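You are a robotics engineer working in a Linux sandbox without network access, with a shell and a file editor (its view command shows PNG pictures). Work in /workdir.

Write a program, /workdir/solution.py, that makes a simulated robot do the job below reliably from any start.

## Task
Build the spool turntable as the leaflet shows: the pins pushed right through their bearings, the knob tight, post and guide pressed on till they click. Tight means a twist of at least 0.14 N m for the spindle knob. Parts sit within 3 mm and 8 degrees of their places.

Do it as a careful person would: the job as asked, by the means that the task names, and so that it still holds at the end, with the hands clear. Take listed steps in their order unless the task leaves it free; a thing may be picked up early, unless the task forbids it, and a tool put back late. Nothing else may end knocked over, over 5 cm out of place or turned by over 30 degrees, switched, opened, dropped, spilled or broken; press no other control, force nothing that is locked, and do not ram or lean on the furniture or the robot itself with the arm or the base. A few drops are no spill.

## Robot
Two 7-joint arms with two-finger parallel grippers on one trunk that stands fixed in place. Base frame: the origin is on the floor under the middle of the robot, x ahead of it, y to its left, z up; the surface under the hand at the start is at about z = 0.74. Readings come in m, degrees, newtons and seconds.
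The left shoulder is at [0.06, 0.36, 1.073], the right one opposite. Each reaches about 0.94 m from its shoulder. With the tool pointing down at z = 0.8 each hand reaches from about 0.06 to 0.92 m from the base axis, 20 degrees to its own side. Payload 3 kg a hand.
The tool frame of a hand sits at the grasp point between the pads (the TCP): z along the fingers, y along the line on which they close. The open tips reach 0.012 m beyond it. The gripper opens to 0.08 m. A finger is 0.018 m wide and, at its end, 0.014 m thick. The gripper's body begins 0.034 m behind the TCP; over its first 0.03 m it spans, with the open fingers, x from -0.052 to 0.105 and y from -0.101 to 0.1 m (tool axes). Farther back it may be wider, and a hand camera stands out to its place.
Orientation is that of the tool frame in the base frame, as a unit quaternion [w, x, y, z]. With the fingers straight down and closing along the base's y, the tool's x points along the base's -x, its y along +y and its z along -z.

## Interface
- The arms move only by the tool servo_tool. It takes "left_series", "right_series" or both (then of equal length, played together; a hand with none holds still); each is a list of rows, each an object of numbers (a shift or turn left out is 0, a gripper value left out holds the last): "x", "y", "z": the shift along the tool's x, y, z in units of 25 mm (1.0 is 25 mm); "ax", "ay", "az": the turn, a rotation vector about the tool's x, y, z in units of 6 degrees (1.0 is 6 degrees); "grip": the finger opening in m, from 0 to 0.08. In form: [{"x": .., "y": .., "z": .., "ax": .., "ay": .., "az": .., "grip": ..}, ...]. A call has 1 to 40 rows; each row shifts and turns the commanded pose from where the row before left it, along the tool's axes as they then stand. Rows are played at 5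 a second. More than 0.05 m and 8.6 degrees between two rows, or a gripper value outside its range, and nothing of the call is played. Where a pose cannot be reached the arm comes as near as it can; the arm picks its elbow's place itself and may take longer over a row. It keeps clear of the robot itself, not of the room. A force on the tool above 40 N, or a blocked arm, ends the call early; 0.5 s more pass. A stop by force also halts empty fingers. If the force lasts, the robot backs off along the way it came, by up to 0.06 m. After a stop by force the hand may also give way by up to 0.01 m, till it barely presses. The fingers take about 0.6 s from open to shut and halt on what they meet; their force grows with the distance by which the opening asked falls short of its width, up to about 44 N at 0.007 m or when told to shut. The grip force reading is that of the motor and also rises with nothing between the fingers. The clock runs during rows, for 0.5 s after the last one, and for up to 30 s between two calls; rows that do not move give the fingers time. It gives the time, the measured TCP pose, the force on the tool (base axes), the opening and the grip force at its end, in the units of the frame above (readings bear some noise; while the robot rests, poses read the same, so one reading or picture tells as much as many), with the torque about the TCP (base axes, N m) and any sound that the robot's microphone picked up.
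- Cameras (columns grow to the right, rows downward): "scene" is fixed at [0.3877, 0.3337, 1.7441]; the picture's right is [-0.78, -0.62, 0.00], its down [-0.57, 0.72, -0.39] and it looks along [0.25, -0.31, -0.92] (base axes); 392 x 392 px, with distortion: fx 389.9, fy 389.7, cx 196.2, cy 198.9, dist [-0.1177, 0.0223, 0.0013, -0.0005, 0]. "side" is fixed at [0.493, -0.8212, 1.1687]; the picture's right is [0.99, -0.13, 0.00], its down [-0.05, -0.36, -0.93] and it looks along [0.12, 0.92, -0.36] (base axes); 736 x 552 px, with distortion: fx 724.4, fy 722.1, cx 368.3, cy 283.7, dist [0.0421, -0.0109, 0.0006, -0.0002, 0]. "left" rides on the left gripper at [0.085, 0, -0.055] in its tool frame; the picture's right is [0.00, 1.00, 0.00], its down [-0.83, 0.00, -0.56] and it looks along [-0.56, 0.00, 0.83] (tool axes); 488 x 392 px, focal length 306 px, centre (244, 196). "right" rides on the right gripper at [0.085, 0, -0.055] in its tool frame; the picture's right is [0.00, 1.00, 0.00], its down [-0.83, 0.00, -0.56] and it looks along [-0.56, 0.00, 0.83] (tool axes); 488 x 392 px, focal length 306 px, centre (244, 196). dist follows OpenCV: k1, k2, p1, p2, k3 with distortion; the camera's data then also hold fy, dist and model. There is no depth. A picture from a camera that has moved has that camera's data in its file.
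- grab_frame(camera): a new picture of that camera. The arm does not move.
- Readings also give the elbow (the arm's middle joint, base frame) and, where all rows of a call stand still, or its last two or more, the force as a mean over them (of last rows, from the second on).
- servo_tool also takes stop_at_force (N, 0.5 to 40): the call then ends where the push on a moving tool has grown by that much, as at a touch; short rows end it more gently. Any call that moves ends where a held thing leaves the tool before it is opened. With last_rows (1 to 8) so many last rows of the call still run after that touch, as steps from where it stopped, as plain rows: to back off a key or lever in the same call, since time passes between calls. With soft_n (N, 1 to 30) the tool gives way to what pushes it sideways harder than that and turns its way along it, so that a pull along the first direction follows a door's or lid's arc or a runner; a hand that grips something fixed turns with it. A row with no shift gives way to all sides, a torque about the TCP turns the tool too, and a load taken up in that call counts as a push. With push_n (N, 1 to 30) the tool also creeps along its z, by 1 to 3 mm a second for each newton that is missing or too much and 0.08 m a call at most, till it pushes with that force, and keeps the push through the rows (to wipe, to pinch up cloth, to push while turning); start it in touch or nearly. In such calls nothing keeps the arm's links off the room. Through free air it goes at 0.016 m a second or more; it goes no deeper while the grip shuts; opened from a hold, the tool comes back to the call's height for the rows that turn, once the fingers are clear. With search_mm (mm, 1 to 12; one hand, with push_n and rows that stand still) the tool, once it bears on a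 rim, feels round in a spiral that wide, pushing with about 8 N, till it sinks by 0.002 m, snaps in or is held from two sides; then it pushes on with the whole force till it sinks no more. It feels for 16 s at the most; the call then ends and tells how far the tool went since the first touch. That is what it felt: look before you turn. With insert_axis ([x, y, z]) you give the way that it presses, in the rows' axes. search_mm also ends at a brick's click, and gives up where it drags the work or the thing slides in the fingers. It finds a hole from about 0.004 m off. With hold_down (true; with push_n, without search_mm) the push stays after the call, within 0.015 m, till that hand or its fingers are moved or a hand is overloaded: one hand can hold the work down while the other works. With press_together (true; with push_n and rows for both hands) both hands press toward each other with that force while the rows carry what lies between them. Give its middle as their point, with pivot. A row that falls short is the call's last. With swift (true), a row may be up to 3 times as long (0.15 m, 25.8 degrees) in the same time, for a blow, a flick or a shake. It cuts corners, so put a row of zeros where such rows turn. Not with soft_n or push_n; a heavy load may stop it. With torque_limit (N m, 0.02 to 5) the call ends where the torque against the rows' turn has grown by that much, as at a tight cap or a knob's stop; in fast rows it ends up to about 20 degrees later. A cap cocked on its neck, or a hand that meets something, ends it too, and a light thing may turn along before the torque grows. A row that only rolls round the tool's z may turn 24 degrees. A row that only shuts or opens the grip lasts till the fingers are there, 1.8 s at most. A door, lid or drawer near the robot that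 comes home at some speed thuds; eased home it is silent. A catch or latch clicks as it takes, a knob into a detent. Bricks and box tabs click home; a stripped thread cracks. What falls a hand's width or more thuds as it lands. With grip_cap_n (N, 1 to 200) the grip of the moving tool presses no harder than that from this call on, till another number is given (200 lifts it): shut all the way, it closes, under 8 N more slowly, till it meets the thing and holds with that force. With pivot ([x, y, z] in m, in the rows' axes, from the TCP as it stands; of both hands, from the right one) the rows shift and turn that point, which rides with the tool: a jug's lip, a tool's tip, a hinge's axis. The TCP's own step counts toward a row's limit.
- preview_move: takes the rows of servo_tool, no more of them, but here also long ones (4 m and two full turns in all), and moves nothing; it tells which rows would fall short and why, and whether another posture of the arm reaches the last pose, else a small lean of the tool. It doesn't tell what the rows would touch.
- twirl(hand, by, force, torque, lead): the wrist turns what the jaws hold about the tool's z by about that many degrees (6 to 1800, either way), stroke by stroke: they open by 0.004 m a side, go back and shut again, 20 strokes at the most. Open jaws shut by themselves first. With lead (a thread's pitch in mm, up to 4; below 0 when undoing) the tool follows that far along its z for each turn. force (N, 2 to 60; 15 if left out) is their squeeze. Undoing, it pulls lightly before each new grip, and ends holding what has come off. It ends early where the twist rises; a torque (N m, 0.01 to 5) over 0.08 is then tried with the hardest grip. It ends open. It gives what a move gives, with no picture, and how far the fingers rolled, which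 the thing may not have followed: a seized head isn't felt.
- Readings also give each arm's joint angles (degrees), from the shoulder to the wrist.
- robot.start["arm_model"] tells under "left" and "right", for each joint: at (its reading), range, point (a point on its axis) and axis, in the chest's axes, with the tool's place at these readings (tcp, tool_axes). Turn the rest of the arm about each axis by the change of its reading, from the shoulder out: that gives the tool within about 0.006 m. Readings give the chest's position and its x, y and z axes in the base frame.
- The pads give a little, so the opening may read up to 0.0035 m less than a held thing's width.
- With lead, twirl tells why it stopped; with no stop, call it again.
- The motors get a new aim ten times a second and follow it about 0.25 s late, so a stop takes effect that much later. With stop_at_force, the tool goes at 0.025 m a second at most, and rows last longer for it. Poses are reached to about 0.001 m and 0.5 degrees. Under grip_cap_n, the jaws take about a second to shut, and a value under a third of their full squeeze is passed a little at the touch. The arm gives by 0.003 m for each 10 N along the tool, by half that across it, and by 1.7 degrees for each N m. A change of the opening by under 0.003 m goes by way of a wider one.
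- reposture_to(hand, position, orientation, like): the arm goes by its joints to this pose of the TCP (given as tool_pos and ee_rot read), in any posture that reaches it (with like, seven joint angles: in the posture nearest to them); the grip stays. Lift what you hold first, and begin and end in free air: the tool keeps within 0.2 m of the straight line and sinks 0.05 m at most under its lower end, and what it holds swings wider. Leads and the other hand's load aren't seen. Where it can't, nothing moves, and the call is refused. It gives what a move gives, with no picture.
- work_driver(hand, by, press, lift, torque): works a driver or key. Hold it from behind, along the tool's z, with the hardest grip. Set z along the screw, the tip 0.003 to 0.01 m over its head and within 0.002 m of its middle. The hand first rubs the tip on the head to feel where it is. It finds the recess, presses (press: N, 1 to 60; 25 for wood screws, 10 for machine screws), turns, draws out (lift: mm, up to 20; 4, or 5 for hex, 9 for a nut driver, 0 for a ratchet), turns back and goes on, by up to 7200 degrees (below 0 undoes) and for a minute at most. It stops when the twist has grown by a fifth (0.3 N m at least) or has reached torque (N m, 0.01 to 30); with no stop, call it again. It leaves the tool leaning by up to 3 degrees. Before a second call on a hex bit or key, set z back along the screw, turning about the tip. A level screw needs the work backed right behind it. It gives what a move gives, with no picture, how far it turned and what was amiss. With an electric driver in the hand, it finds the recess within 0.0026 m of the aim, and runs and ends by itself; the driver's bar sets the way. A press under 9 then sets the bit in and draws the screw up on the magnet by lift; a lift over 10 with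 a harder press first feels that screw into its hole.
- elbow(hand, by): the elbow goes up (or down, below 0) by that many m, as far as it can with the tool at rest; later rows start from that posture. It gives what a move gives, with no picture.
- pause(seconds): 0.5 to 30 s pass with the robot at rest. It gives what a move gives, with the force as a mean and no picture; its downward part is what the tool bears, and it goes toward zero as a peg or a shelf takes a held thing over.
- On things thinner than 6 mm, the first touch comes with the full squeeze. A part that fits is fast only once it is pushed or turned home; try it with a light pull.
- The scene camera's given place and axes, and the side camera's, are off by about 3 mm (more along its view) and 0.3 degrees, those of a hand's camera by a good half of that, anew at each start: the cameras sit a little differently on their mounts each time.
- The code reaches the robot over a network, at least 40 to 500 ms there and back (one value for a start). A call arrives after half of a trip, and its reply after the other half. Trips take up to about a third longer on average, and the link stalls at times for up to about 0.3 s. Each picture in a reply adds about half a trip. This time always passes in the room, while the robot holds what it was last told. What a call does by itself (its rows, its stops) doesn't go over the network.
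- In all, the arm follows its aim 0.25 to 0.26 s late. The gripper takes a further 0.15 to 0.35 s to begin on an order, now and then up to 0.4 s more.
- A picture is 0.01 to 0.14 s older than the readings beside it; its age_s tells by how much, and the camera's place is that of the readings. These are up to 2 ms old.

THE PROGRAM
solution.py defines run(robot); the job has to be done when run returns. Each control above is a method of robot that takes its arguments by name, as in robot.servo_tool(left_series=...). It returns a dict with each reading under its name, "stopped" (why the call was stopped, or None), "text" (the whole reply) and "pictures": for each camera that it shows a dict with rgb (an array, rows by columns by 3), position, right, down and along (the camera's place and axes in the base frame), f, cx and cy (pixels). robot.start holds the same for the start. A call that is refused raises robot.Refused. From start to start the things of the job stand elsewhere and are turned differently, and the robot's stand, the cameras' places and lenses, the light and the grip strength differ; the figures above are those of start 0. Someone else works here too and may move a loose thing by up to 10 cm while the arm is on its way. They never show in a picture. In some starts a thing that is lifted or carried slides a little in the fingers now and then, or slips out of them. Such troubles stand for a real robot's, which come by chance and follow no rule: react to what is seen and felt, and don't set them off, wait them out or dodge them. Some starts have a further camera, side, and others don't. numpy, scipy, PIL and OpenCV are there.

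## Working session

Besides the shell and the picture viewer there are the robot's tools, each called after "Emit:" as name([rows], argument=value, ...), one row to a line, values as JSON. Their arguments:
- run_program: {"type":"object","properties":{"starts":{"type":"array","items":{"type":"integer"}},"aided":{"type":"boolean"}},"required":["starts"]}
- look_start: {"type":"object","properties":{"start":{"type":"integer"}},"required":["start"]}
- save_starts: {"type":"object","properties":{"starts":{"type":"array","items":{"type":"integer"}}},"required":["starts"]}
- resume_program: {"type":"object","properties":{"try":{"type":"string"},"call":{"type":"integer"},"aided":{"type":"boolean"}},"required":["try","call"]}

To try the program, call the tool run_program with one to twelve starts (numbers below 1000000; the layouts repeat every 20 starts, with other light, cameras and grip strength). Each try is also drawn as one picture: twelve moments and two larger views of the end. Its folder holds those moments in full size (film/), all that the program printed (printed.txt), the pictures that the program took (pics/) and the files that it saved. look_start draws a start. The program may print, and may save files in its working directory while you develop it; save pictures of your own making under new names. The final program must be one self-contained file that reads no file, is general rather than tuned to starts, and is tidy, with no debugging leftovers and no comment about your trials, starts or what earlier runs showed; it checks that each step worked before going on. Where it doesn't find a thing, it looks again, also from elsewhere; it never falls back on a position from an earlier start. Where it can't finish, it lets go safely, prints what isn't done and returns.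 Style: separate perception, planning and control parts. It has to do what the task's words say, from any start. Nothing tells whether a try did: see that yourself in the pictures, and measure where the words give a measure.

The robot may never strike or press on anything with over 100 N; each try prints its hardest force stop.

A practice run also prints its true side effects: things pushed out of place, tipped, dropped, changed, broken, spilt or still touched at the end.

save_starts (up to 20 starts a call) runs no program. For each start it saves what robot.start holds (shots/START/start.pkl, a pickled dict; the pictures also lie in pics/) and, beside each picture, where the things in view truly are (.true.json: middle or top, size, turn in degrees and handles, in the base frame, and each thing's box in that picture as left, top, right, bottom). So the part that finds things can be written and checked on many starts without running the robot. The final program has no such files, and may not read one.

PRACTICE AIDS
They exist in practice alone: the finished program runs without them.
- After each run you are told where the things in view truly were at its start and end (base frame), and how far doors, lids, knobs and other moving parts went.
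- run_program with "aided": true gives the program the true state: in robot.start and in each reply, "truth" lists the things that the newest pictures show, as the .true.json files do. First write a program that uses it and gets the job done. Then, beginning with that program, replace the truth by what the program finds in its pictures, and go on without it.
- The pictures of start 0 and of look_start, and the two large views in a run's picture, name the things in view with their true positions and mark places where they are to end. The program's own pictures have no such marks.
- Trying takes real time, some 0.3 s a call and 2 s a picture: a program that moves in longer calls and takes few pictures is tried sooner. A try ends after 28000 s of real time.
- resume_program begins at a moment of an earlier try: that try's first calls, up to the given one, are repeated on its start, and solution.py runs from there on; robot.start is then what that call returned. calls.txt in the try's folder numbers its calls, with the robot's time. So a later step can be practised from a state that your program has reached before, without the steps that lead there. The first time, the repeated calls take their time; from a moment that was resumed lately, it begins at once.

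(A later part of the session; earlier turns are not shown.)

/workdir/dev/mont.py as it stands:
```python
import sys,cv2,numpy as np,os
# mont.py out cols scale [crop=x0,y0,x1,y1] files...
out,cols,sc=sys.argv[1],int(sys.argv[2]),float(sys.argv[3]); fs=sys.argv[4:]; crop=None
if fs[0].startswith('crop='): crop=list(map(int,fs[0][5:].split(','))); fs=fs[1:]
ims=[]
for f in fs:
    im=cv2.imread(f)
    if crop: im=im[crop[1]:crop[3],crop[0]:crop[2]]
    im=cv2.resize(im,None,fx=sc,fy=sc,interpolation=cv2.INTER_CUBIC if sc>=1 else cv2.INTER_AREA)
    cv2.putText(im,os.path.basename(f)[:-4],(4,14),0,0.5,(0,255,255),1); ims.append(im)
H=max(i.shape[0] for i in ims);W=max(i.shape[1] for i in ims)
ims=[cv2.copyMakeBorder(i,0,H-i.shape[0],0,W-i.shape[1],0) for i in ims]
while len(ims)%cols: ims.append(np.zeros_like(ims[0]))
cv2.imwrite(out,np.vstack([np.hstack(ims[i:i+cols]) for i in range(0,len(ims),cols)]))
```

```bash
cd /workdir; cat dev/src/b_shapes.py dev/src/e_plan.py
```

```text
# ======================================================================================
# The kit and the gripper (mm). A part's frame lies on the floor under it, with z up.
# ======================================================================================

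FORK_ANGLES = (60, 180, 300)
FORK_RADIUS = 52.1
AXLE_HEIGHT = 22.0
DISC_TOP = 7.7
SOCKET_RADIUS = 122.05
PIN_LENGTH = 34.8


def base_solids():
    solids = [Tube(77.9, 0, DISC_TOP, rims=(1,)),
              Wire((77, -15.85, DISC_TOP), (131, -15.85, DISC_TOP)),
              Wire((77, 15.85, DISC_TOP), (131, 15.85, DISC_TOP)),
              Wire((138, -10, DISC_TOP), (138, 10, DISC_TOP)),
              Tube(10.85, DISC_TOP, 20.8, 5.2, through=(SOCKET_RADIUS, 0, 0)),
              Tube(8.85, DISC_TOP, 30.4), Tube(3.8, 30.4, 63.7)]
    fork = []
    for side in (-1, 1):
        low, high = sorted((FORK_RADIUS + side * 4.1, FORK_RADIUS + side * 10.37))
        fork += [Tube(7.35, low, high, 4.8, through=(0, 0, AXLE_HEIGHT), axis=X),
                 Box((low, high), (-6.35, 6.35), (DISC_TOP, 17)),
                 Box((FORK_RADIUS - 4, FORK_RADIUS + 4), (side * 10, side * 12.45),
                     (DISC_TOP, 15.4))]
    return solids + [solid for angle in FORK_ANGLES for solid in placed(fork, at(yaw=angle))]


def around(solids, step):
    return [solid for angle in range(0, 360, step) for solid in placed(solids, at(yaw=angle))]


@dataclass(frozen=True)
class Colour:
    hue: float
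    spread: float
    palest: float
    richest: float = 1.0


CREAM, GREY = Colour(42, 15, 0.09, 0.4), Colour(0, 180, 0.0, 0.2)
RED, ORANGE, YELLOW = Colour(-2, 13, 0.3), Colour(22, 9, 0.4), Colour(44, 9, 0.45)
GREEN, TEAL = Colour(131, 20, 0.25), Colour(188, 15, 0.3)


@dataclass(frozen=True, eq=False)
class Part:
    """A kind of part, as it stands or lies: how it looks and how it is taken."""
    name: str
    shape: Shape
    colour: Colour
    period: float               # it looks the same after so many degrees about z; 0 if round
    grip_point: tuple           # where the TCP goes
    width: float                # what the jaws read when they hold it
    grip_step: float = 15       # degrees between the ways round that the jaws can take it
    grip_phase: float = 0       # the first of these ways
    coloured: float = 0.6       # the least share of its outline that shows its colour
    roundish: bool = True       # its round core alone is enough to find it by
    slants: tuple = (0,)        # degrees about its y at which to look for it

    @property
    def outline(self):
        return self.shape.core if self.roundish else self.shape


BEARING_SOLIDS = [Tube(10.85, -3.5, 3.5, 4.25), Tube(9.3, -3.5, 3.5, 5.7)]
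BASE = Part("base", Shape(base_solids()), CREAM, 360, (0, 0, 67.5), 7.5, coloured=0.4)
ROLLER = Part("fork bearing", Shape(placed(BEARING_SOLIDS, Pose(11 * MM * Z, turn(X, 90)))),
              RED, 180, (0, 0, 22), 6.8, 180, coloured=0.04, roundish=False)
FAR_ROLLER = replace(ROLLER, colour=GREY, coloured=0.3)
BEARING = Part("hub bearing", Shape(placed(BEARING_SOLIDS, at(z=3.5))),
               RED, 0, (0, 0, 13), 21.5, coloured=0.08)
PIN = Part("pin", Shape([Box((-6.65, 6.65), (-6.85, 6.85), (0.35, 13.65)),
                         Tube(3.8, 6.65, 26, through=(0, 0, 7), axis=X),
                         Tube(2.4, 26, 28, through=(0, 0, 7), axis=X, rims=(1,))]),
           YELLOW, 360, (-3, 0, 14.5), 13.3, 180, roundish=False)
PLATTER = Part("platter", Shape([Tube(80, 0, 4.8, 43, rims=(1,)), Tube(17.9, 4.8, 13, 5.5, rims=()),
                                 Tube(17.9, 13, 20, 12.3, rims=(1,))]
                                + around([Box((17, 43), (-4, 4), (4, 4.8))], 60)),
               TEAL, 60, (0, 0, 21), 35.4, 60, 30)
COLLAR = Part("collar", Shape([Tube(25.5, 0.3, 13.7, 18.8)]), ORANGE, 0, (0, 0, 15), 50.4)
KNOB = Part("knob", Shape([Tube(13.1, 0, 12.9, 4.15)]
                          + around([Box((12.6, 14.8), (-2.7, 2.7), (0, 12.9))], 45)),
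            GREEN, 45, (0, 0, 15.5), 28.8, 45, 22.5)
POST = Part("post", Shape([Tube(7.5, 13.3, 49.8), Tube(5, 49.8, 61.8), Tube(5, 1.2, 13.3)]),
            GREY, 0, (0, 0, 44), 14.1)
GUIDE = Part("guide", Shape([Tube(9.4, 0.2, 16.6),
                             Tube(8.85, -3.85, 3.85, 4.6, through=(0, 0, 23.3), axis=X)]),
             RED, 180, (0, 0, 30), 7.5, 180, 90, roundish=False)


def toppled(radius, waist):
    """The pose of a part that has fallen toward -x, in a frame under its waist (mm)."""
    return Pose(radius * MM * Z, turn(Y, -90)) @ at(z=-waist)


def on_its_side(part, pose, width):
    return Part(part.name, Shape(placed(part.shape.solids, pose)), part.colour, 360,
                (0, 0, 14.5), width, 180, roundish=False, slants=(0, 20))


def by_its_ends(part, height, *offsets):
    """Ways to take a part that lies along its x so that a rim beside it is not in the way."""
    return [replace(part, grip_point=(part.shape.middle[0] / MM, offset, height), grip_phase=90,
                    width=np.ptp(part.shape.points[:, 0]) / MM) for offset in offsets]


TOPPLED_POST = toppled(7.5, 31.5)
FALLEN = {ROLLER: replace(BEARING, name=ROLLER.name),
          POST: on_its_side(POST, TOPPLED_POST, POST.width),
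          GUIDE: on_its_side(GUIDE, toppled(9.4, 12), 18.2)}
WAYS_TO_TAKE = {PIN: [PIN, *by_its_ends(PIN, 15, 4, -4)],
                FALLEN[POST]: [*by_its_ends(FALLEN[POST], 19, 0), FALLEN[POST],
                               *by_its_ends(FALLEN[POST], 15, 5, -5)],
                FALLEN[GUIDE]: [FALLEN[GUIDE], *by_its_ends(FALLEN[GUIDE], 15, 5, -5)]}


def pad_edges(opening):
    """The straight edges of the finger pads that a hand's camera sees, in the tool frame."""
    wires = []
    for side in (-1, 1):
        def y(outward):
            return side * (opening / MM / 2 + outward)
        wires += [Wire((8.83, y(0.5), 9.1), (8.83, y(5), 9.1)),
                  Wire((8.83, y(5), 9.1), (8.83, y(9.4), 9.1)),
                  Wire((8.83, y(9.4), 9.1), (8.83, y(9.4), -5.8)),
                  Wire((8.83, y(14.3), 9.1), (8.83, y(14.3), -5.8)),
                  Wire((-8.83, y(0), -5.83), (-8.83, y(8), -5.83)),
                  Wire((-8.83, y(0.1), -5.8), (-8.83, y(0.1), 0))]
    return wires


def finger_shape(opening):
    """The fingers as solids that hide what lies behind them, in the tool frame."""
    half, solids = opening / MM / 2, []
    for side in (-1, 1):
        solids.append(Box((-8.8, 8.8), (side * half, side * (half + 14.3)), (-6, 9.3)))
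        solids.append(Box((-5.5, 5.5), (side * half, side * (half + 14.3)), (9, 12)))
        for step in range(4):
            solids.append(Box((-9.3 - step / 2, 9.3 + step / 2),
                              (side * (half + 7.5 + 2.3 * step), side * (half + 17.5 + 3 * step)),
                              (-6 - 4.5 * step, -10.5 - 4.5 * step)))
    return Shape(solids)


# ======================================================================================
# Planning
# ======================================================================================

TABLE = 0.74
TALLEST = 92 * MM
KNOB_TORQUE = 0.26
HAND_BODY = Shape([Box((-24, 24), (-104, 104), (-33.5, -100)),
                   Box((0, 110), (-20, 20), (-46, -100)), Box((-56, 0), (-22, 22), (-43, -100))])
WRIST = Shape([Tube(60, -290, -110)])
HAND_POINTS = np.vstack([HAND_BODY.points, WRIST.points, finger_shape(0.06).points])
LYING_PLACE = at(x=130)


@dataclass(frozen=True)
class Step:
    """One part's place in the turntable."""
    name: str
    part: Part
    seat: Pose          # where the part ends up, in the base's frame
    lead: tuple         # the way from there to where it is just clear, in its own frame (mm)
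    ledge: float = 0.0  # the height at which the fingertips land on the work (mm)
    slack: float = 2.0  # how much too high the hand may be stopped with the part going in (mm)
    asides: tuple = ()  # where along the line of the jaws to try again if it is stopped (mm)


STEPS = [
    *(Step(f"bearing {n} in its fork", ROLLER, at(yaw=angle) @ at(FORK_RADIUS, 0, 10.5, 90),
           (0, 0, 27), ledge=29.4, slack=6, asides=(0.6, -0.6, 1.2, -1.2, 0.3, -0.3))
      for n, angle in enumerate(FORK_ANGLES, 1)),
    *(Step(f"pin {n} through its bearing", PIN, at(yaw=angle) @ at(69.6, 0, 15, 180), (-28, 0, 0))
      for n, angle in enumerate(FORK_ANGLES, 1)),
    Step("platter on the spindle", PLATTER, at(z=32.3), (0, 0, 36)),
    Step("bearing in the hub", BEARING, at(z=46.2), (0, 0, 23), ledge=52.3),
    Step("collar over the hub", COLLAR, at(z=37.2), (0, 0, 19)),
    Step("knob tight on the spindle", KNOB, at(z=53.7), (0, 0, 15), slack=1.5),
    Step("post clicked into its socket", POST, at(SOCKET_RADIUS, 0, 7.8), (0, 0, 17), slack=7),
    Step("guide clicked onto the post", GUIDE, at(SOCKET_RADIUS, 0, 58.3), (0, 0, 17), slack=7)]


def pointing_down(point, yaw=0.0, lean=0.0):
    """A tool pose with the fingers down; with a lean, the camera looks down more steeply."""
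    return Pose(point, turn(Z, yaw) @ turn(Y, 180 + lean))


def viewpoint(target, distance, yaw=0.0, lean=0.0):
    """The tool pose at which its camera looks at a point from that distance."""
    tool = pointing_down(target, yaw, lean)
    return tool.shifted(-tool.R @ NOMINAL_MOUNT(distance * Z))


def survey_poses(side, round_number):
    """Viewpoints that cover one half of the table; each round looks from other places."""
    xs, ys = (((0.46, 0.68), (0.14, 0.41)), ((0.36, 0.55, 0.74), (0.05, 0.29, 0.52)))[
        round_number % 2]
    return [viewpoint((x, side * y, TABLE), 0.28, -side * 12 * (round_number % 4), 20)
            for n, y in enumerate(ys) for x in (xs if n % 2 == 0 else xs[::-1])]


class Arm:
    """What one arm can do with its tool pointing down."""

    NEAREST, FARTHEST, TWIST = 0.28, 0.77, 135

    def __init__(self, start, name):
        model = start["arm_model"][name]
        self.shoulder = np.add(start["chest position"], model["point"][0])
        self.side = int(np.sign(self.shoulder[1]))
        self.middle = np.mean(model["range"][-1]) * np.sign(model["axis"][-1][2])
        self.rest = pointing_down(self.shoulder + (0.3, 0.17 * self.side, -0.03))

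    def outreach(self, tool):
        """The level way from the shoulder to the wrist."""
        return (tool((0, 0, -0.21)) - self.shoulder) * (1, 1, 0)

    def overreach(self, tool):
        """How far the wrist is beyond its easy range; below 0 if it is too close."""
        reach = np.linalg.norm(self.outreach(tool))
        return reach - np.clip(reach, self.NEAREST, self.FARTHEST)

    def twist(self, tool):
        """How far the last joint is from the middle of its range, anticlockwise."""
        return wrap(tool.yaw - heading(self.outreach(tool)) - self.middle)

    def sweep(self, start, goal):
        """Poses along a straight move that turns the way the last joint can."""
        spin = (self.twist(goal) - self.twist(start)
                + heading(self.outreach(goal)) - heading(self.outreach(start)))
        unspun = Pose(goal.p, turn(Z, -spin) @ goal.R)
        distance, lean = start.gap(unspun)
        count = int(max(distance / 0.04, np.hypot(spin, lean) / 8)) + 1
        return [start.toward(unspun, share).nudged(np.r_[0, 0, 0, np.radians(share * spin) * Z])
                for share in np.arange(1, count + 1) / count]


class Planner:
    """Chooses tool poses and routes that are in easy reach and clear of the leaflet."""

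    def __init__(self):
        self.leaflet = None

    def clearance(self, tool):
        return self.leaflet.clearances(tool(HAND_POINTS)).min() if self.leaflet else 1.0

    def cramp(self, arm, tool):
        """0 for a pose with room to spare, about 1 where it gets tight and more beyond."""
        return ((arm.overreach(tool) / 0.015) ** 2
                + (max(abs(arm.twist(tool)) - arm.TWIST, 0) / 10) ** 2
                + (max(0.025 - self.clearance(tool), 0) / 0.012) ** 2)

    def cost(self, arm, tool):
        return self.cramp(arm, tool) + 0.2 * (tool.yaw / 180) ** 2 + 0.1 * (
            arm.twist(tool) / 180) ** 2

    def eased(self, arm, tool):
        """A pose like this one that is in easy reach and clear of the leaflet."""
        tool = tool.shifted(-arm.overreach(tool) * unit(arm.outreach(tool)))
        while self.clearance(tool) < 0.025:
            tool = tool.shifted(5 * MM * self.leaflet.normal)
        return tool

    def route(self, arm, start, goal, height):
        """Up to that height, across and down to the goal."""
        up, over = (pose.shifted(max(height - pose.p[2], 0) * Z) for pose in (start, goal))
        return [up, *(self.eased(arm, pose) for pose in arm.sweep(up, over)), over, goal]

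    def best_seat(self, arm, step, base, grip):
        """Of the like ways to seat a part held so, the easiest and its cost."""
        def cost(seat):
            tool = base @ seat @ at(*step.lead) @ grip.inv()
            if step.part is KNOB:
                return self.cramp(arm, tool) + abs(arm.twist(tool) - arm.TWIST) / 180
            return self.cost(arm, tool)
        seat = min((step.seat @ at(yaw=yaw) for yaw in range(0, 360, step.part.period or 15)),
                   key=cost)
        return seat, cost(seat)

    def best_grasp(self, arm, part, pose, obstacles, litter, later_cost, leans=(0,)):
        """The tool pose at which to take a part.

        The hand's body stays above the obstacle points, if need be with a slight tilt or a higher
        grip, and the fingers stay beside the litter points. later_cost(grip) tells how hard it
        will be to use the part when it is held so.
        """
        pose, point, options = pose.righted(part.shape.middle), at(*part.grip_point).p, []
        for yaw, lean in itertools.product(np.arange(part.grip_phase, 360, part.grip_step), leans):
            plain = pose @ pointing_down(point, yaw, lean)
            near = np.abs((pose @ pointing_down(point, yaw)).inv()(litter)) / MM
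            trodden = (near[:, 0] < 13) & (np.abs(near[:, 1] - part.width / 2 - 12) < 12)
            cost = (self.cost(arm, plain) + later_cost(plain.inv() @ pose)
                    + 0.03 * trodden.sum() + 0.05 * abs(lean))
            for rise, tilt in itertools.product(range(6), (0, -6, 6)):
                tool = plain.raised(rise) @ Pose(R=turn(X, tilt))
                fouls = HAND_BODY.hides(tool.inv()(obstacles), 10 * Z, 0).any()
                options.append((cost + 0.4 * rise + 0.15 * abs(tilt) + 20 * fouls, tool))
        return min(options, key=lambda option: option[0])[1]

    def free_site(self, arm, unusable, obstacles):
        """A place on the table with room, along its x, for the hand to lean over low."""
        tree = cKDTree(unusable)

        def under(site, points, length, half_width):
            x, y, _ = site.inv()(points).T / MM
            return np.count_nonzero((x > -30) & (x < length) & (np.abs(y) < half_width))

        def cost(site):
            near = unusable[tree.query_ball_point(site(70 * MM * X), 0.15)]
            tools = [place @ pointing_down(20 * MM * Z, lean=lean)
                     for place, lean in ((site @ LYING_PLACE, 0), (site, 60), (site, 0))]
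            return (sum(self.cost(arm, tool) for tool in tools) + 0.1 * under(site, near, 165, 35)
                    + 0.01 * under(site, near, 150, 110) + 0.2 * under(site, obstacles, 180, 120))
        return min((at(x, arm.side * y, TABLE / MM, yaw) @ at(x=-70)
                    for x in range(340, 781, 20) for y in range(0, 601, 20)
                    for yaw in range(0, 360, 30)), key=cost)

    def base_shift(self, base, work, litter):
        """The least slide of the base over free table that gives the arms room for the work.

        work lists (arm, step) for what is still to be done.
        """
        def cost(shift):
            moved = base.shifted(shift)
            worst = max(min(self.cramp(arm, moved @ step.seat @ at(*step.lead) @ pointing_down(
                np.array(step.part.grip_point) * MM, step.part.grip_phase + yaw))
                for yaw in (0, 180)) for arm, step in work)
            swept = np.count_nonzero(footprint(moved, litter) & ~footprint(base, litter))
            return worst + np.linalg.norm(shift) / 0.03 + 0.5 * shift.any() + 0.03 * swept
        return min([np.zeros(3)] + [length * turn(Z, way) @ X for way in range(0, 360, 20)
                                    for length in np.arange(0.015, 0.14, 0.015)], key=cost)


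def footprint(base, points):
    """Which of the points lie under the base or just beside it."""
    x, y, _ = base.inv()(points).T / MM
    return (np.hypot(x, y) < 88) | ((x > 0) & (x < 148) & (np.abs(y) < 26))
```

```bash
cd /workdir; cat dev/src/f_hand.py; cat dev/debug.py; cat dev/lg.sh dev/lf.sh dev/ev.sh
```

```text
# ======================================================================================
# Control
# ======================================================================================

WIDE_OPEN = 0.08
TIP = 12 * MM
GIVE = 0.3 * MM


class Setback(Exception):
    """Something went wrong that another attempt may mend."""


class Impasse(Exception):
    """The job cannot go on."""


@dataclass
class Load:
    part: Part
    grip: Pose      # the part's pose in the tool frame
    origin: Pose    # where it was taken from
    failures: int = 0


def rows_along(start, poses, stride):
    """Servo rows of at most that stride which lead from start through the poses."""
    rows = []
    for goal in poses:
        distance, angle = start.gap(goal)
        count = int(max(distance / stride, angle / 8.5)) + 1
        stops = [start.toward(goal, n / count) for n in range(count + 1)]
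        for before, after in zip(stops, stops[1:]):
            change = before.inv() @ after
            values = np.r_[change.p / 0.025, np.degrees(rotvec(change.R)) / 6]
            rows.append(dict(zip(("x", "y", "z", "ax", "ay", "az"), values.tolist())))
        start = goal
    return rows


class Hand:
    """One arm with its gripper and camera."""

    def __init__(self, robot, name):
        self.robot, self.name, self.reply = robot, name, robot.start
        self.arm = Arm(robot.start, name)
        self.mount, self.cast, self.bias = NOMINAL_MOUNT, 1.0, np.zeros(3)
        self.aim = self.pose
        self.load, self.clicked = None, False

    def reading(self, what):
        return self.reply[f"{self.name}_{what}"]

    @property
    def pose(self):
        orientation = Rotation.from_quat(np.roll(self.reading("ee_rot"), -1))
        return Pose(self.reading("tool_pos") + self.bias, orientation.as_matrix())

    @property
    def width(self):
        return self.reading("width")

    @property
    def has_lost_load(self):
        return bool(self.load) and self.width < 0.5 * self.load.part.width * MM

    @property
    def travel_height(self):
        """The height at which the fingers and their load pass over everything on the table."""
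        hang = self.load.grip(self.load.part.shape.points)[:, 2].max() if self.load else 0
        return TABLE + TALLEST + max(hang, TIP)

    def look(self):
        """A new picture. Its camera data place the tool better than the readings do."""
        picture = self.robot.grab_frame(camera=self.name)["pictures"][self.name]
        view = View(picture, self.width, self.mount, self.cast)
        change = view.tool.p - self.pose.p
        self.bias, self.aim = self.bias + change, self.aim.shifted(change)
        return view

    def play(self, rows, **options):
        """Play servo rows. Tells whether they were stopped early."""
        for first in range(0, len(rows), 40):
            try:
                self.reply = self.robot.servo_tool(
                    **{f"{self.name}_series": rows[first:first + 40]}, **options)
            except self.robot.Refused as refusal:
                self.aim = self.pose
                raise Setback(f"a move was refused ({refusal})") from refusal
            self.clicked |= any(sound in str(self.reply.get("heard"))
                                for sound in ("snap", "click"))
            if self.reply["stopped"]:
                return True
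        return False

    def move(self, *poses, stride=0.045, opening=None):
        """Go through the poses in free air."""
        rows = rows_along(self.aim, poses, stride)
        if opening is not None:
            rows[0]["grip"] = opening
        trust = min(0.3 + self.aim.gap(poses[-1])[0] / 0.15, 1)
        if self.play(rows):
            self.aim = self.pose
            raise Setback(self.reply["stopped"])
        miss, askew = poses[-1].gap(self.pose)
        self.aim = Pose(poses[-1].toward(self.pose, trust if miss < 2.5 * MM else 1).p,
                        poses[-1].toward(self.pose, 0.3 if askew < 1.5 else 1).R)

    def settle(self, goal):
        """Go to a pose close by, and correct what the arm misses it by."""
        for _ in range(3):
            self.move(goal, stride=0.01)
            if self.pose.gap(goal)[0] < 0.8 * MM:
                return
        if self.pose.gap(goal)[0] > 4 * MM:
            raise Setback("the hand does not get to where it is sent")

    def probe(self, goal, force=3.0, stride=1.2 * MM):
        """Go slowly toward a pose. Tells whether a touch, felt twice at one place, ended it."""
        touch = None
        for _ in range(5):
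            start = self.aim
            if not self.play(rows_along(start, [goal], stride), stop_at_force=force):
                self.aim = goal
                return False
            if "as much as was asked" not in self.reply["stopped"]:
                self.aim = self.pose
                raise Setback(self.reply["stopped"])
            way = goal.p - start.p
            share = (self.pose.p - start.p) @ way / (way @ way + 1e-9)
            self.aim = start.toward(goal, np.clip(share, 0, 1))
            if touch and touch.gap(self.pose)[0] < 1 * MM:
                break
            touch = self.pose
        return True

    def bear_down(self, force, rows, **options):
        """Play rows while pushing along the fingers, then ease off. Tells what stopped them."""
        self.play(rows, push_n=force, **options)
        stopped, pushing = self.reply["stopped"] or "", self.reading("wrist_force")[2]
        self.aim = self.pose
        if pushing > 1.5:
            self.play([{"z": -pushing * GIVE / 0.025}])
        return stopped

    def roll(self, degrees):
        """Turn the tool clockwise about its fingers, in free air."""
        count = int(abs(degrees) / 23) + 1
        self.play([{"az": degrees / count / 6}] * count)
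        self.aim = self.pose

    def set_opening(self, opening):
        self.play([{"grip": float(np.clip(opening, 0, WIDE_OPEN))}])

    def grasp(self, width):
        """Shut the jaws on a thing about so wide, without a blow. Gives their opening (mm)."""
        for margin in (2.5, 6):
            self.set_opening((width + margin) * MM)
            self.set_opening(0)
            if self.reading("grasp_force") > 15:
                break
        return self.width / MM

    def release(self):
        self.set_opening(self.width + 9 * MM)
        self.load = None


# ---- DEV ONLY ----
import pickle,sys,time,traceback
np.set_printoptions(suppress=True,linewidth=200,precision=1)
_S=dict(n=0,calls=0,log=None,truth=None,t=0,job=None)
def log(*a):
    _S['log']=_S['log'] or open('log.txt','w'); print(f"{_S['calls']}",*a,file=_S['log'],flush=True)
def fp(P): return f"{P.p/MM}|{P.yaw:.0f}"
def _caller():
    f=sys._getframe(2); ns=[]
    while f and len(ns)<3:
        if f.f_code.co_name not in('w','<listcomp>','<dictcomp>','<genexpr>','look_from'): ns.append(f.f_code.co_name)
        f=f.f_back
    return ns
def _wrap(owner,name,after=None,before=None):
    g=globals(); old=getattr(owner,name) if owner else g[name]
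    def w(*a,**k):
        c=_caller()
        if before: before(c,*a,**k)
        r=old(*a,**k)
        if after: after(c,r,*a,**k)
        return r
    setattr(owner,name,w) if owner else g.__setitem__(name,w)
class _Robot:
    def __init__(s,r): s.r=r; s.start=r.start; s.Refused=r.Refused
    def __getattr__(s,n):
        def f(**k):
            _S['calls']+=1; r=getattr(s.r,n)(**k)
            if n=='grab_frame': _S['pic']=r['pictures'][k['camera']]; _S['truth']=r.get('truth')
            return r
        return f
def _pr(P): return None if P is None else (P.p,P.R)
def _look(c,v,h):
    _S['n']+=1; b=_S['job'].bench; f=f"{_S['calls']:03d}_{c[0]}"; v.tag=f
    cv2.imwrite(f+'.png',v.rgb[:,:,::-1])
    pickle.dump(dict(pic={k:x for k,x in _S['pic'].items() if k!='rgb'},mount=_pr(h.mount),cast=h.cast,w=h.width,truth=_S['truth'],hand=h.name,base=_pr(b.base),done=len(b.done),load=h.load and (h.load.part.name,_pr(h.load.grip))),open(f+'.pkl','wb'))
_wrap(Hand,'look',_look)
def _play(c,r,h,rows,**k):
    x=[l[:200] for l in h.reply['text'].split('\n') if not l.startswith(('left_','right_','chest','time_s','left joints','right joints','stops so far')) and 'as much as was asked' not in l]
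    log(' ','.' if not(k or x) else '>',h.name[0],'<'.join(c[:2]),len(rows),k or '','STOP' if r else '',fp(h.pose),'F',np.array(h.reading('wrist_force')),'Tz',h.reading('torque')[2],'w',round(h.width/MM,1),round(h.reading('grasp_force')),'t',round(h.reply['time_s']),x or '')
_wrap(Hand,'play',_play)
_wrap(Hand,'settle',lambda c,r,h,g:log('  settle err',(h.pose.p-g.p)/MM))
_wrap(Bench,'spot',lambda c,r,b,v,p,*a:c[0]!='take_stock' and log('  spot',p.name,v.tag,[f'{fp(s.pose)} {s.score:.2f}' for s in r[:5]]))
_wrap(Bench,'take_stock',lambda c,r,b,*a:[log('  leads',k,*[(P.p[:2]/MM).round() for P in v]) for k,v in b.leads.items()])
_wrap(None,'refine',lambda c,r,*a:log('  refine',r.part.name,fp(r.pose),round(r.score,2),'FALLEN'*(r.part in FALLEN.values()),round(angle_between(r.pose.z,Z)) or ''))
_wrap(None,'find_mount',lambda c,r,*a:log('  mount',(r.p-NOMINAL_MOUNT.p)/MM))
_wrap(None,'find_leaflet',lambda c,r,*a:log('  leaflet',r and (r.origin/MM,r.normal*100,r.ends/MM)))
_wrap(None,'fit_held',lambda c,r,v,p,g:log('  held',p.name,r.pose.p/MM,'d',(r.pose.p-g.p)/MM,np.degrees(rotvec(r.pose.R@g.R.T)),round(r.score,2)))
_wrap(None,'fit_pose',lambda c,r,s,P,*a,**k:c[0] in('take','shows_at') and log('  '+c[0],fp(r[0]),'d',(r[0].p-P.p)/MM,round(wrap(r[0].yaw-P.yaw),1),round(r[1],2)))
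_wrap(None,'follow',lambda c,r,s,P,*a:log('  follow',fp(r.pose),'d',(r.pose.p-P.p)/MM,round(wrap(r.pose.yaw-P.yaw),1),round(r.score,2)))
def _state(c,j,step):
    b=j.bench; log('STEP',step.name); lf=b.planner.leaflet
    pickle.dump(dict(calls=_S['calls'],hands=[(_pr(h.mount),h.cast,h.bias,_pr(h.aim)) for h in b.hands],leaflet=lf and lf.__dict__,base=_pr(b.base),th=b.table_heights,done=len(b.done),leads={k:[_pr(P) for P in v] for k,v in b.leads.items()}),open(f'state{len(b.done)}.pk','wb'))
_wrap(Job,'install',before=_state)
_print=print
def _setback(s,*a): Exception.__init__(s,*a); log('SETBACK',*a); _S['setbacks']=_S.get('setbacks',0)+1; assert _S['setbacks']<=MAX_SETBACKS,'dev: too many setbacks'
Setback.__init__=_setback
def _restore(b):
    s=pickle.load(open(RESUME,'rb')); _S['calls']=s['calls']
    for h,(m,c,bi,a) in zip(b.hands,s['hands']): h.mount,h.cast,h.bias,h.aim=Pose(*m),c,bi,Pose(*a)
    if s['leaflet']: b.planner.leaflet=Leaflet.__new__(Leaflet); b.planner.leaflet.__dict__=s['leaflet']
    b.base=Pose(*s['base']); b.leads={k:[Pose(*P) for P in v] for k,v in s['leads'].items()}; b.rounds=1; b.table_heights=s.get('th',[.74])
    for st in STEPS[:s['done']]: b.add(st)
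def run(robot):
    if RESUME: Bench.get_bearings=_restore
    _S['job']=j=Job(_Robot(robot))
    try: j.run()
    except AssertionError: print('dev stop')
    except Exception: log(traceback.format_exc()); print(traceback.format_exc()[-400:])
    log('END done',len(j.bench.done))
_wrap(Job,'take',before=lambda c,j,h,p,P,g:log('  grasp plan',fp(g),'lean',round(angle_between(g.z,-Z)),'cramp',round(j.planner.cramp(h.arm,g),2)))
#!/bin/bash
# lg.sh RUN [from to] : compact log between call numbers
awk -v a=${2:-0} -v b=${3:-99999} '($1+0>=a && $1+0<=b) || $1+0==0' runs/$1/log.txt | sed -E 's/  +/ /g; s/\[ /[/g; s/ \]/]/g; s/ Tz [-0-9.]+//; s/\{.stop_at_force.: ([0-9.]+)\}/f\1/; s/ t [0-9]+//' | cut -c1-${W:-210}
#!/bin/bash
dev/lq.sh "$@" | grep "STEP\|DROP\|SETB\|refine\|site\|STOP\|grasp.* [0-9][0-9] $\|take \[" | sed -E 's/ F \[[^]]*\]//; s/ f3.0//; s/ [>.] [lr] / /' | awk '{k=($2=="refine")?$1 $2 $NF:$2} k!=p||$2=="SETBACK"{print} {p=k}' | awk '!($2=="refine" && $0~/ 0\.[0-2][0-9]? /)' | cut -c1-90
#!/bin/bash
# ev.sh RUNNUMBER : setbacks, slides, force stops per start
for d in runs/$1_*; do echo "== ${d#runs/} $(grep END $d/log.txt)"; awk '/STEP/{s=$3" "$4} /SETBACK/{print "  "s": "substr($0,1,100)} /passed its limit/{print "  FORCE "substr($0,1,60)} /search_mm/{print "  "s": "$1" search"} /leads upright/{if(n++)print "  "s": "$1" resurvey"} / held /{ if(match($0,/ d \[[^]]*\]/)){split(substr($0,RSTART+4,RLENGTH-5),a," "); if(a[3]>1||a[3]<-1) print "  "s": "$1" slid "substr($0,RSTART)}}' $d/log.txt; done
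```

```bash
cd /workdir; ls runs/044_start70/*.png | awk -F/ '{print $3}' | tr '\n' ' ' ; grep " spot base" runs/044_start70/log.txt | cut -c1-260; python3 dev/mont.py v/a.png 3 1 runs/044_start70/41[4-8]*.png runs/044_start70/43[2-7]*.png runs/044_start70/46[5-9]*.png; cat dev/src/d_find.py
```

```text
003_get_bearings.png 005_get_bearings.png 007_get_bearings.png 009_look_round.png 011_look_round.png 013_look_round.png 015_look_round.png 018_look_round.png 020_look_round.png 022_look_round.png 024_look_round.png 026_locate_base.png 028_look.png 030_look.png 032_take.png 042_bring.png 045_bring.png 055_confirm.png 057_look.png 059_look.png 061_take.png 070_bring.png 073_bring.png 083_confirm.png 085_look.png 087_look.png 089_take.png 099_bring.png 102_bring.png 112_confirm.png 114_make_room.png 116_make_room.png 124_locate_base.png 126_look.png 128_look.png 130_take.png 138_bring.png 141_bring.png 154_slide_in.png 158_confirm.png 160_look.png 162_look.png 164_take.png 174_bring.png 177_bring.png 190_slide_in.png 194_confirm.png 196_look.png 198_look.png 200_take.png 208_bring.png 211_bring.png 224_slide_in.png 228_confirm.png 231_look.png 233_look.png 235_take.png 245_bring.png 248_bring.png 260_locate_base.png 263_bring.png 266_bring.png 276_confirm.png 279_look.png 281_look.png 283_take.png 293_bring.png 296_bring.png 311_confirm.png 314_look.png 316_look.png 318_take.png 328_bring.png 331_bring.png 341_confirm.png 344_look.png 346_look.png 348_take.png 357_bring.png 360_bring.png 416_locate_base.png 418_confirm.png 420_look.png 422_look.png 424_take.png 434_bring.png 437_bring.png 450_free_site.png 452_free_site.png 454_free_site.png 456_free_site.png 457_lower.png 467_locate_base.png 469_bring.png 472_bring.png 484_free_site.png 486_free_site.png 488_free_site.png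 490_free_site.png 491_lower.png 502_take.png 511_lower.png 522_locate_base.png 524_bring.png 527_bring.png 534_lower.png 545_locate_base.png 547_look.png 549_look.png 551_take.png 561_bring.png 564_bring.png 575_confirm.png 577_look.png 579_look.png 581_take.png 591_bring.png 594_bring.png 603_confirm.png film.png 26   spot base 026_locate_base ['[697.7  24.  739.5]|-91 0.64']
124   spot base 124_locate_base ['[662.7  53.1 739.2]|-91 0.72']
260   spot base 260_locate_base ['[665.9  52.6 739.2]|-93 0.68']
416   spot base 416_locate_base ['[669.4  57.2 739.6]|54 0.48']
467   spot base 467_locate_base ['[669.8  57.1 739.3]|-91 0.60']
522   spot base 522_locate_base ['[660.2  71.9 739.7]|-28 0.48']
545   spot base 545_locate_base ['[660.3  72.1 738.8]|-126 0.62']


# ======================================================================================
# Perception: finding things
# ======================================================================================

@dataclass
class Sighting:
    pose: Pose
    score: float
    part: Part = None


def colour_share(view, part, pose, others=()):
    """The share of a body's unhidden outline in which the picture has the part's colour."""
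    corners = view.project(pose(part.shape.points))
    low, high = np.clip([corners.min(0), corners.max(0)], 0, view.size - 1)
    pixels = np.stack(np.meshgrid(*np.linspace(low, high, 24).T), -1).reshape(-1, 2)
    inside = view.covered(pixels, part.shape, pose, -0.5 * MM)
    for shape, place in [(view.fingers, view.tool), *others]:
        inside &= ~view.covered(pixels, shape, place)
    columns, rows = np.round(pixels[inside]).astype(int).T
    return float(view.mask(part.colour)[rows, columns].mean()) if inside.sum() > 10 else 0.0


def rate(view, part, pose):
    """How well a picture bears out a part that lies in the open at this pose (0 to 1)."""
    _, pixels, normals = view.visible_edges(part.shape, pose)
    if len(pixels) < 15 or colour_share(view, part, pose) < part.coloured:
        return 0.0
    gaps, strengths = view.nearest_edges(pixels, normals, 1.5)
    found = pixels + gaps[:, None] * normals
    clear = np.sqrt(view.edge_merit(found[:, None], normals)[:, 0])
    merit = weakest_way(clear * (np.abs(gaps) < 1) * (strengths > 0), normals)
    return float(merit * min(1, view.shows(pose(part.shape.points)).mean() / 0.8))


def slide_onto_edges(view, shape, pose, reach):
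    """The level shift of a body that lays its edges on those of the picture best."""
    _, pixels, normals = view.visible_edges(shape, pose)
    if len(pixels) < 15:
        return Sighting(pose, 0.0)
    shift, merit = view.best_shift(pixels, normals, reach)
    middle = pose(shape.solids[0].pose.p)
    return Sighting(pose.shifted(view.on_level(view.project(middle) + shift, middle[2]) - middle),
                    merit)


def best(sightings):
    return max(sightings, key=lambda sighting: sighting.score)


def distinct(sightings, apart=12 * MM):
    kept = []
    for sighting in sorted(sightings, key=lambda sighting: -sighting.score):
        if all(sighting.pose.gap(other.pose)[0] > apart for other in kept):
            kept.append(sighting)
    return kept


def detect(view, part, floor, wanted):
    """All places in a picture that look like the part, best first. wanted(point) narrows them."""
    tile = 25
    marks = view.mask(part.colour)
    if part.colour == GREY:
        marks &= view.edge_maps.max(0) > 0.4
    if part.colour != CREAM:
        marks = cv2.dilate(cv2.medianBlur(marks.astype(np.uint8), 3), np.ones((tile, tile)))
    marks = cv2.morphologyEx(marks.astype(np.uint8), cv2.MORPH_CLOSE, np.ones((tile, tile)))
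    seeds = np.argwhere(marks[tile // 2::tile, tile // 2::tile])[:, ::-1] * tile + tile // 2
    middle = part.shape.solids[0].pose.p
    outline = part.outline
    ways = [turn(Z, yaw) @ turn(Y, slant) for slant in part.slants
            for yaw in ([0] if part.roundish else range(0, part.period, 20))]
    rough = [best(slide_onto_edges(view, outline, Pose(spot - middle, way), tile // 2 + 1)
                  for way in ways)
             for spot in view.on_level(seeds, floor + middle[2]) if wanted(spot)]
    span = np.hypot(*part.shape.points[:, :2].T).max()
    yaws = np.arange(0, max(part.period, 1), min(np.degrees(5 * MM / span), 7.5))
    found = []
    for guess in distinct(rough, 4 * MM)[:4 if span > 0.05 else 18]:
        pose = slide_onto_edges(view, outline, guess.pose, 6).pose
        pose = best(slide_onto_edges(view, part.shape, pose.spun(yaw), 3) for yaw in yaws).pose
        pose, _ = fit_pose(part.shape, pose, [view], leeway(5, 5, 2, 0, 0, 8 * bool(part.period)),
                           (3, 2, 1.5))
        if wanted(pose.p):
            found.append(Sighting(pose, rate(view, part, pose), part))
    return distinct(found)


def lies_on(point, shape, pose):
    """Whether a point is within a body's outline as seen from above."""
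    spot = pose.inv()(point) * (1, 1, 0)
    return bool(shape.hides(spot[None], spot + Z, 6 * MM)[0])


def refine(sighting, views):
    """Place a part that lies in the open from two pictures, the first of which showed it."""
    part, (first, second) = sighting.part, views
    middle = sighting.pose(part.shape.middle)
    along_sight = [sighting.pose.shifted(first.on_level(first.project(middle), level) - middle)
                   for level in middle[2] + np.arange(-8, 8.1, 2) * MM]
    start = max(along_sight, key=lambda one: slide_onto_edges(second, part.shape, one, 3).score)
    start = max((start.spun(yaw) for yaw in np.arange(0, max(part.period, 1), 7.5)),
                key=lambda one: sum(slide_onto_edges(view, part.shape, one, 4).score
                                    for view in views))

    def fit(pose, tilt):
        pose, _ = fit_pose(part.shape, pose, views,
                           leeway(5, 5, 5, tilt, tilt, 8 * bool(part.period)))
        return Sighting(pose, np.sqrt(rate(first, part, pose) * rate(second, part, pose)), part)
    level = fit(start.righted(part.shape.middle), 0)
    leaning = best(fit(level.pose.righted(part.shape.middle, start.z + 0.2 * way), 12)
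                   for way in (Z, X, -X, Y, -Y))
    lift = np.ptp(part.shape.points, axis=0).max() * np.hypot(*leaning.pose.z[:2])
    return leaning if lift > 2.5 * MM and leaning.score > level.score + 0.1 else level


def fit_held(view, part, grip):
    """Where a part sits between the fingers now, given where it sat (poses in the tool frame)."""
    def fit(slide, *play):
        pose, support = fit_pose(part.shape, view.tool @ at(z=slide) @ grip, [view],
                                 leeway(*play, view.tool.R), (3, 2, 1.5, 1.5))
        return Sighting(view.tool.inv() @ pose, support)
    still = fit(0, 0.5, 0.4, 0.1, 0, 0, 0)
    if part is ROLLER:  # seen edge on, it shows too little to tell how deep it sits
        return still
    slid = best(fit(slide, 0.15, 0.4, 2, 0, 1.5, 0) for slide in np.arange(-3, 8, 1.5))
    drift, slide = (still.pose.p - grip.p)[0] / MM, (slid.pose.p - grip.p)[2] / MM
    has_slid = abs(slide) > 1.4 and slid.score > still.score + 0.08 - 0.03 * drift ** 2
    return slid if has_slid else still


def follow(shape, pose, views):
    """Refit a body that stands on the table and may have been nudged since it was at this pose."""
    places, _, normals = (values[::2] for values in views[0].visible_edges(shape, pose))
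    if len(places) < 15:
        return Sighting(pose, 0.0)
    span = np.arange(-12, 12.1, 0.75) * MM
    shifts = np.array(list(itertools.product(span, span, [0])))
    starts = []
    for turned in map(pose.spun, np.arange(-7.5, 7.6, 1.5)):
        pixels = views[0].project((turned @ pose.inv())(places)[:, None] + shifts)
        merits = weakest_way(views[0].edge_merit(pixels, normals), normals)
        starts.append(Sighting(turned.shifted(shifts[merits.argmax()]), merits.max()))
    return best(Sighting(*fit_pose(shape, start, views, leeway(3, 3, 0, 0, 0, 2), (3, 2, 1.5, 1.5)))
                for start in (pose, best(starts).pose))


def shows_at(view, part, seat, play):
    """Whether a picture shows a part within 3 mm of its seat; the fit may stray by play (mm)."""
    found = best(Sighting(*fit_pose(part.shape, seat @ at(yaw=yaw), [view],
                                    leeway(*play, 0, 0, 5, seat.R)))
                 for yaw in (range(0, part.period, 9) if part is KNOB else [0]))
    return found.score > 0.52 and found.pose.gap(seat)[0] < 3 * MM


def clutter(view, floor, known=()):
    """Points on the floor where the picture shows an edge, but for those of the known bodies."""
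    light = np.log(cv2.medianBlur(view.rgb, 5).mean(2, dtype=np.float32) + 10)
    light = cv2.GaussianBlur(light, (0, 0), 1)
    slope = np.hypot(cv2.Sobel(light, -1, 1, 0), cv2.Sobel(light, -1, 0, 1)) / 8
    pixels = np.argwhere(slope[::2, ::2] > 0.05)[:, ::-1] * 2
    for shape, pose in [(view.fingers, view.tool), *known]:
        pixels = pixels[~view.covered(pixels, shape, pose, 2.8 * MM)]
    return view.on_level(pixels, floor + 4 * MM)


def unusable_ground(views, litter, base):
    """A grid of points over all but the bare table that the pictures show round the base."""
    span = np.arange(-0.9, 0.9, 6 * MM)
    grid = base.p + list(itertools.product(span, span, [0]))
    bare = (np.any([view.shows(grid) for view in views], axis=0)
            & (cKDTree(litter[:, :2]).query(grid[:, :2])[0] > 5 * MM))
    regions = cv2.connectedComponents(bare.reshape(len(span), -1).astype(np.uint8),
                                      connectivity=4)[1].ravel()
    beside = regions[bare & (np.abs(np.linalg.norm(grid - base.p, axis=1) - 92 * MM) < 6 * MM)]
    table = [region for region in set(beside) if np.mean(beside == region) > 0.2]
    return grid[~np.isin(regions, table)]


def stereo_points(first, second):
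    """Corners of one picture, placed in space by where a like picture shows them."""
    greys = [view.smooth.mean(2) for view in (first, second)]
    patch = np.stack(np.meshgrid(np.arange(-4, 5), np.arange(-4, 5)), -1).reshape(-1, 2)

    def patches(grey, pixels):
        grid = (pixels[:, None] + patch).astype(np.float32)
        values = cv2.remap(grey, grid[..., 0], grid[..., 1], cv2.INTER_LINEAR)
        return unit(values - values.mean(1, keepdims=True))

    points = []
    for corner in cv2.goodFeaturesToTrack(greys[0], 900, 0.01, 4):
        line = first.camera.p + first.rays(corner) / np.linspace(1.2, 6, 500)[:, None]
        likeness = patches(greys[1], second.project(line)) @ patches(greys[0], corner)[0]
        if likeness.max() > 0.88:
            points.append(line[likeness.argmax()])
    return np.reshape(points, (-1, 3))


class Leaflet:
    """The sheet that leans behind the work, with the room under it, as an obstacle."""

    WIDTH = 0.42

    def __init__(self, points):
        self.origin = points.mean(0)
        normal = np.linalg.svd(points - self.origin)[2][2]
        self.normal = normal * np.sign(normal[2])
        self.across = unit(np.cross(Z, self.normal))
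        printed = np.percentile((points - self.origin) @ self.across, (1, 99))
        self.ends = printed + np.array([-1, 1]) * np.clip(self.WIDTH - np.ptp(printed), 0.02, 0.08)

    def clearances(self, points):
        offsets = points - self.origin
        spread = offsets @ self.across
        return np.max([offsets @ self.normal, self.ends[0] - spread, spread - self.ends[1]], axis=0)

    def hides(self, point, eye):
        """Whether the line of sight to a point passes through the sheet."""
        return self.clearances(np.linspace(point, eye, 20)).min() < -5 * MM


def find_leaflet(views, table):
    """The leaning plane that holds most of what stands out above the table, if there is one."""
    points = np.vstack([stereo_points(*pair) for pair in zip(views, views[1:])])
    points = points[points[:, 2] > table + 0.02]
    sheet = points[:0]
    for yaw, lean in itertools.product(range(-50, 51, 2), range(20, 41, 4)):
        depths = points @ (turn(Z, yaw) @ turn(Y, lean) @ X)
        near = np.abs(depths[:, None] - depths) < 5 * MM
        if len(points) and near.sum(1).max() > len(sheet):
            sheet = points[near[near.sum(1).argmax()]]
    return Leaflet(sheet) if len(sheet) >= 30 else None
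```

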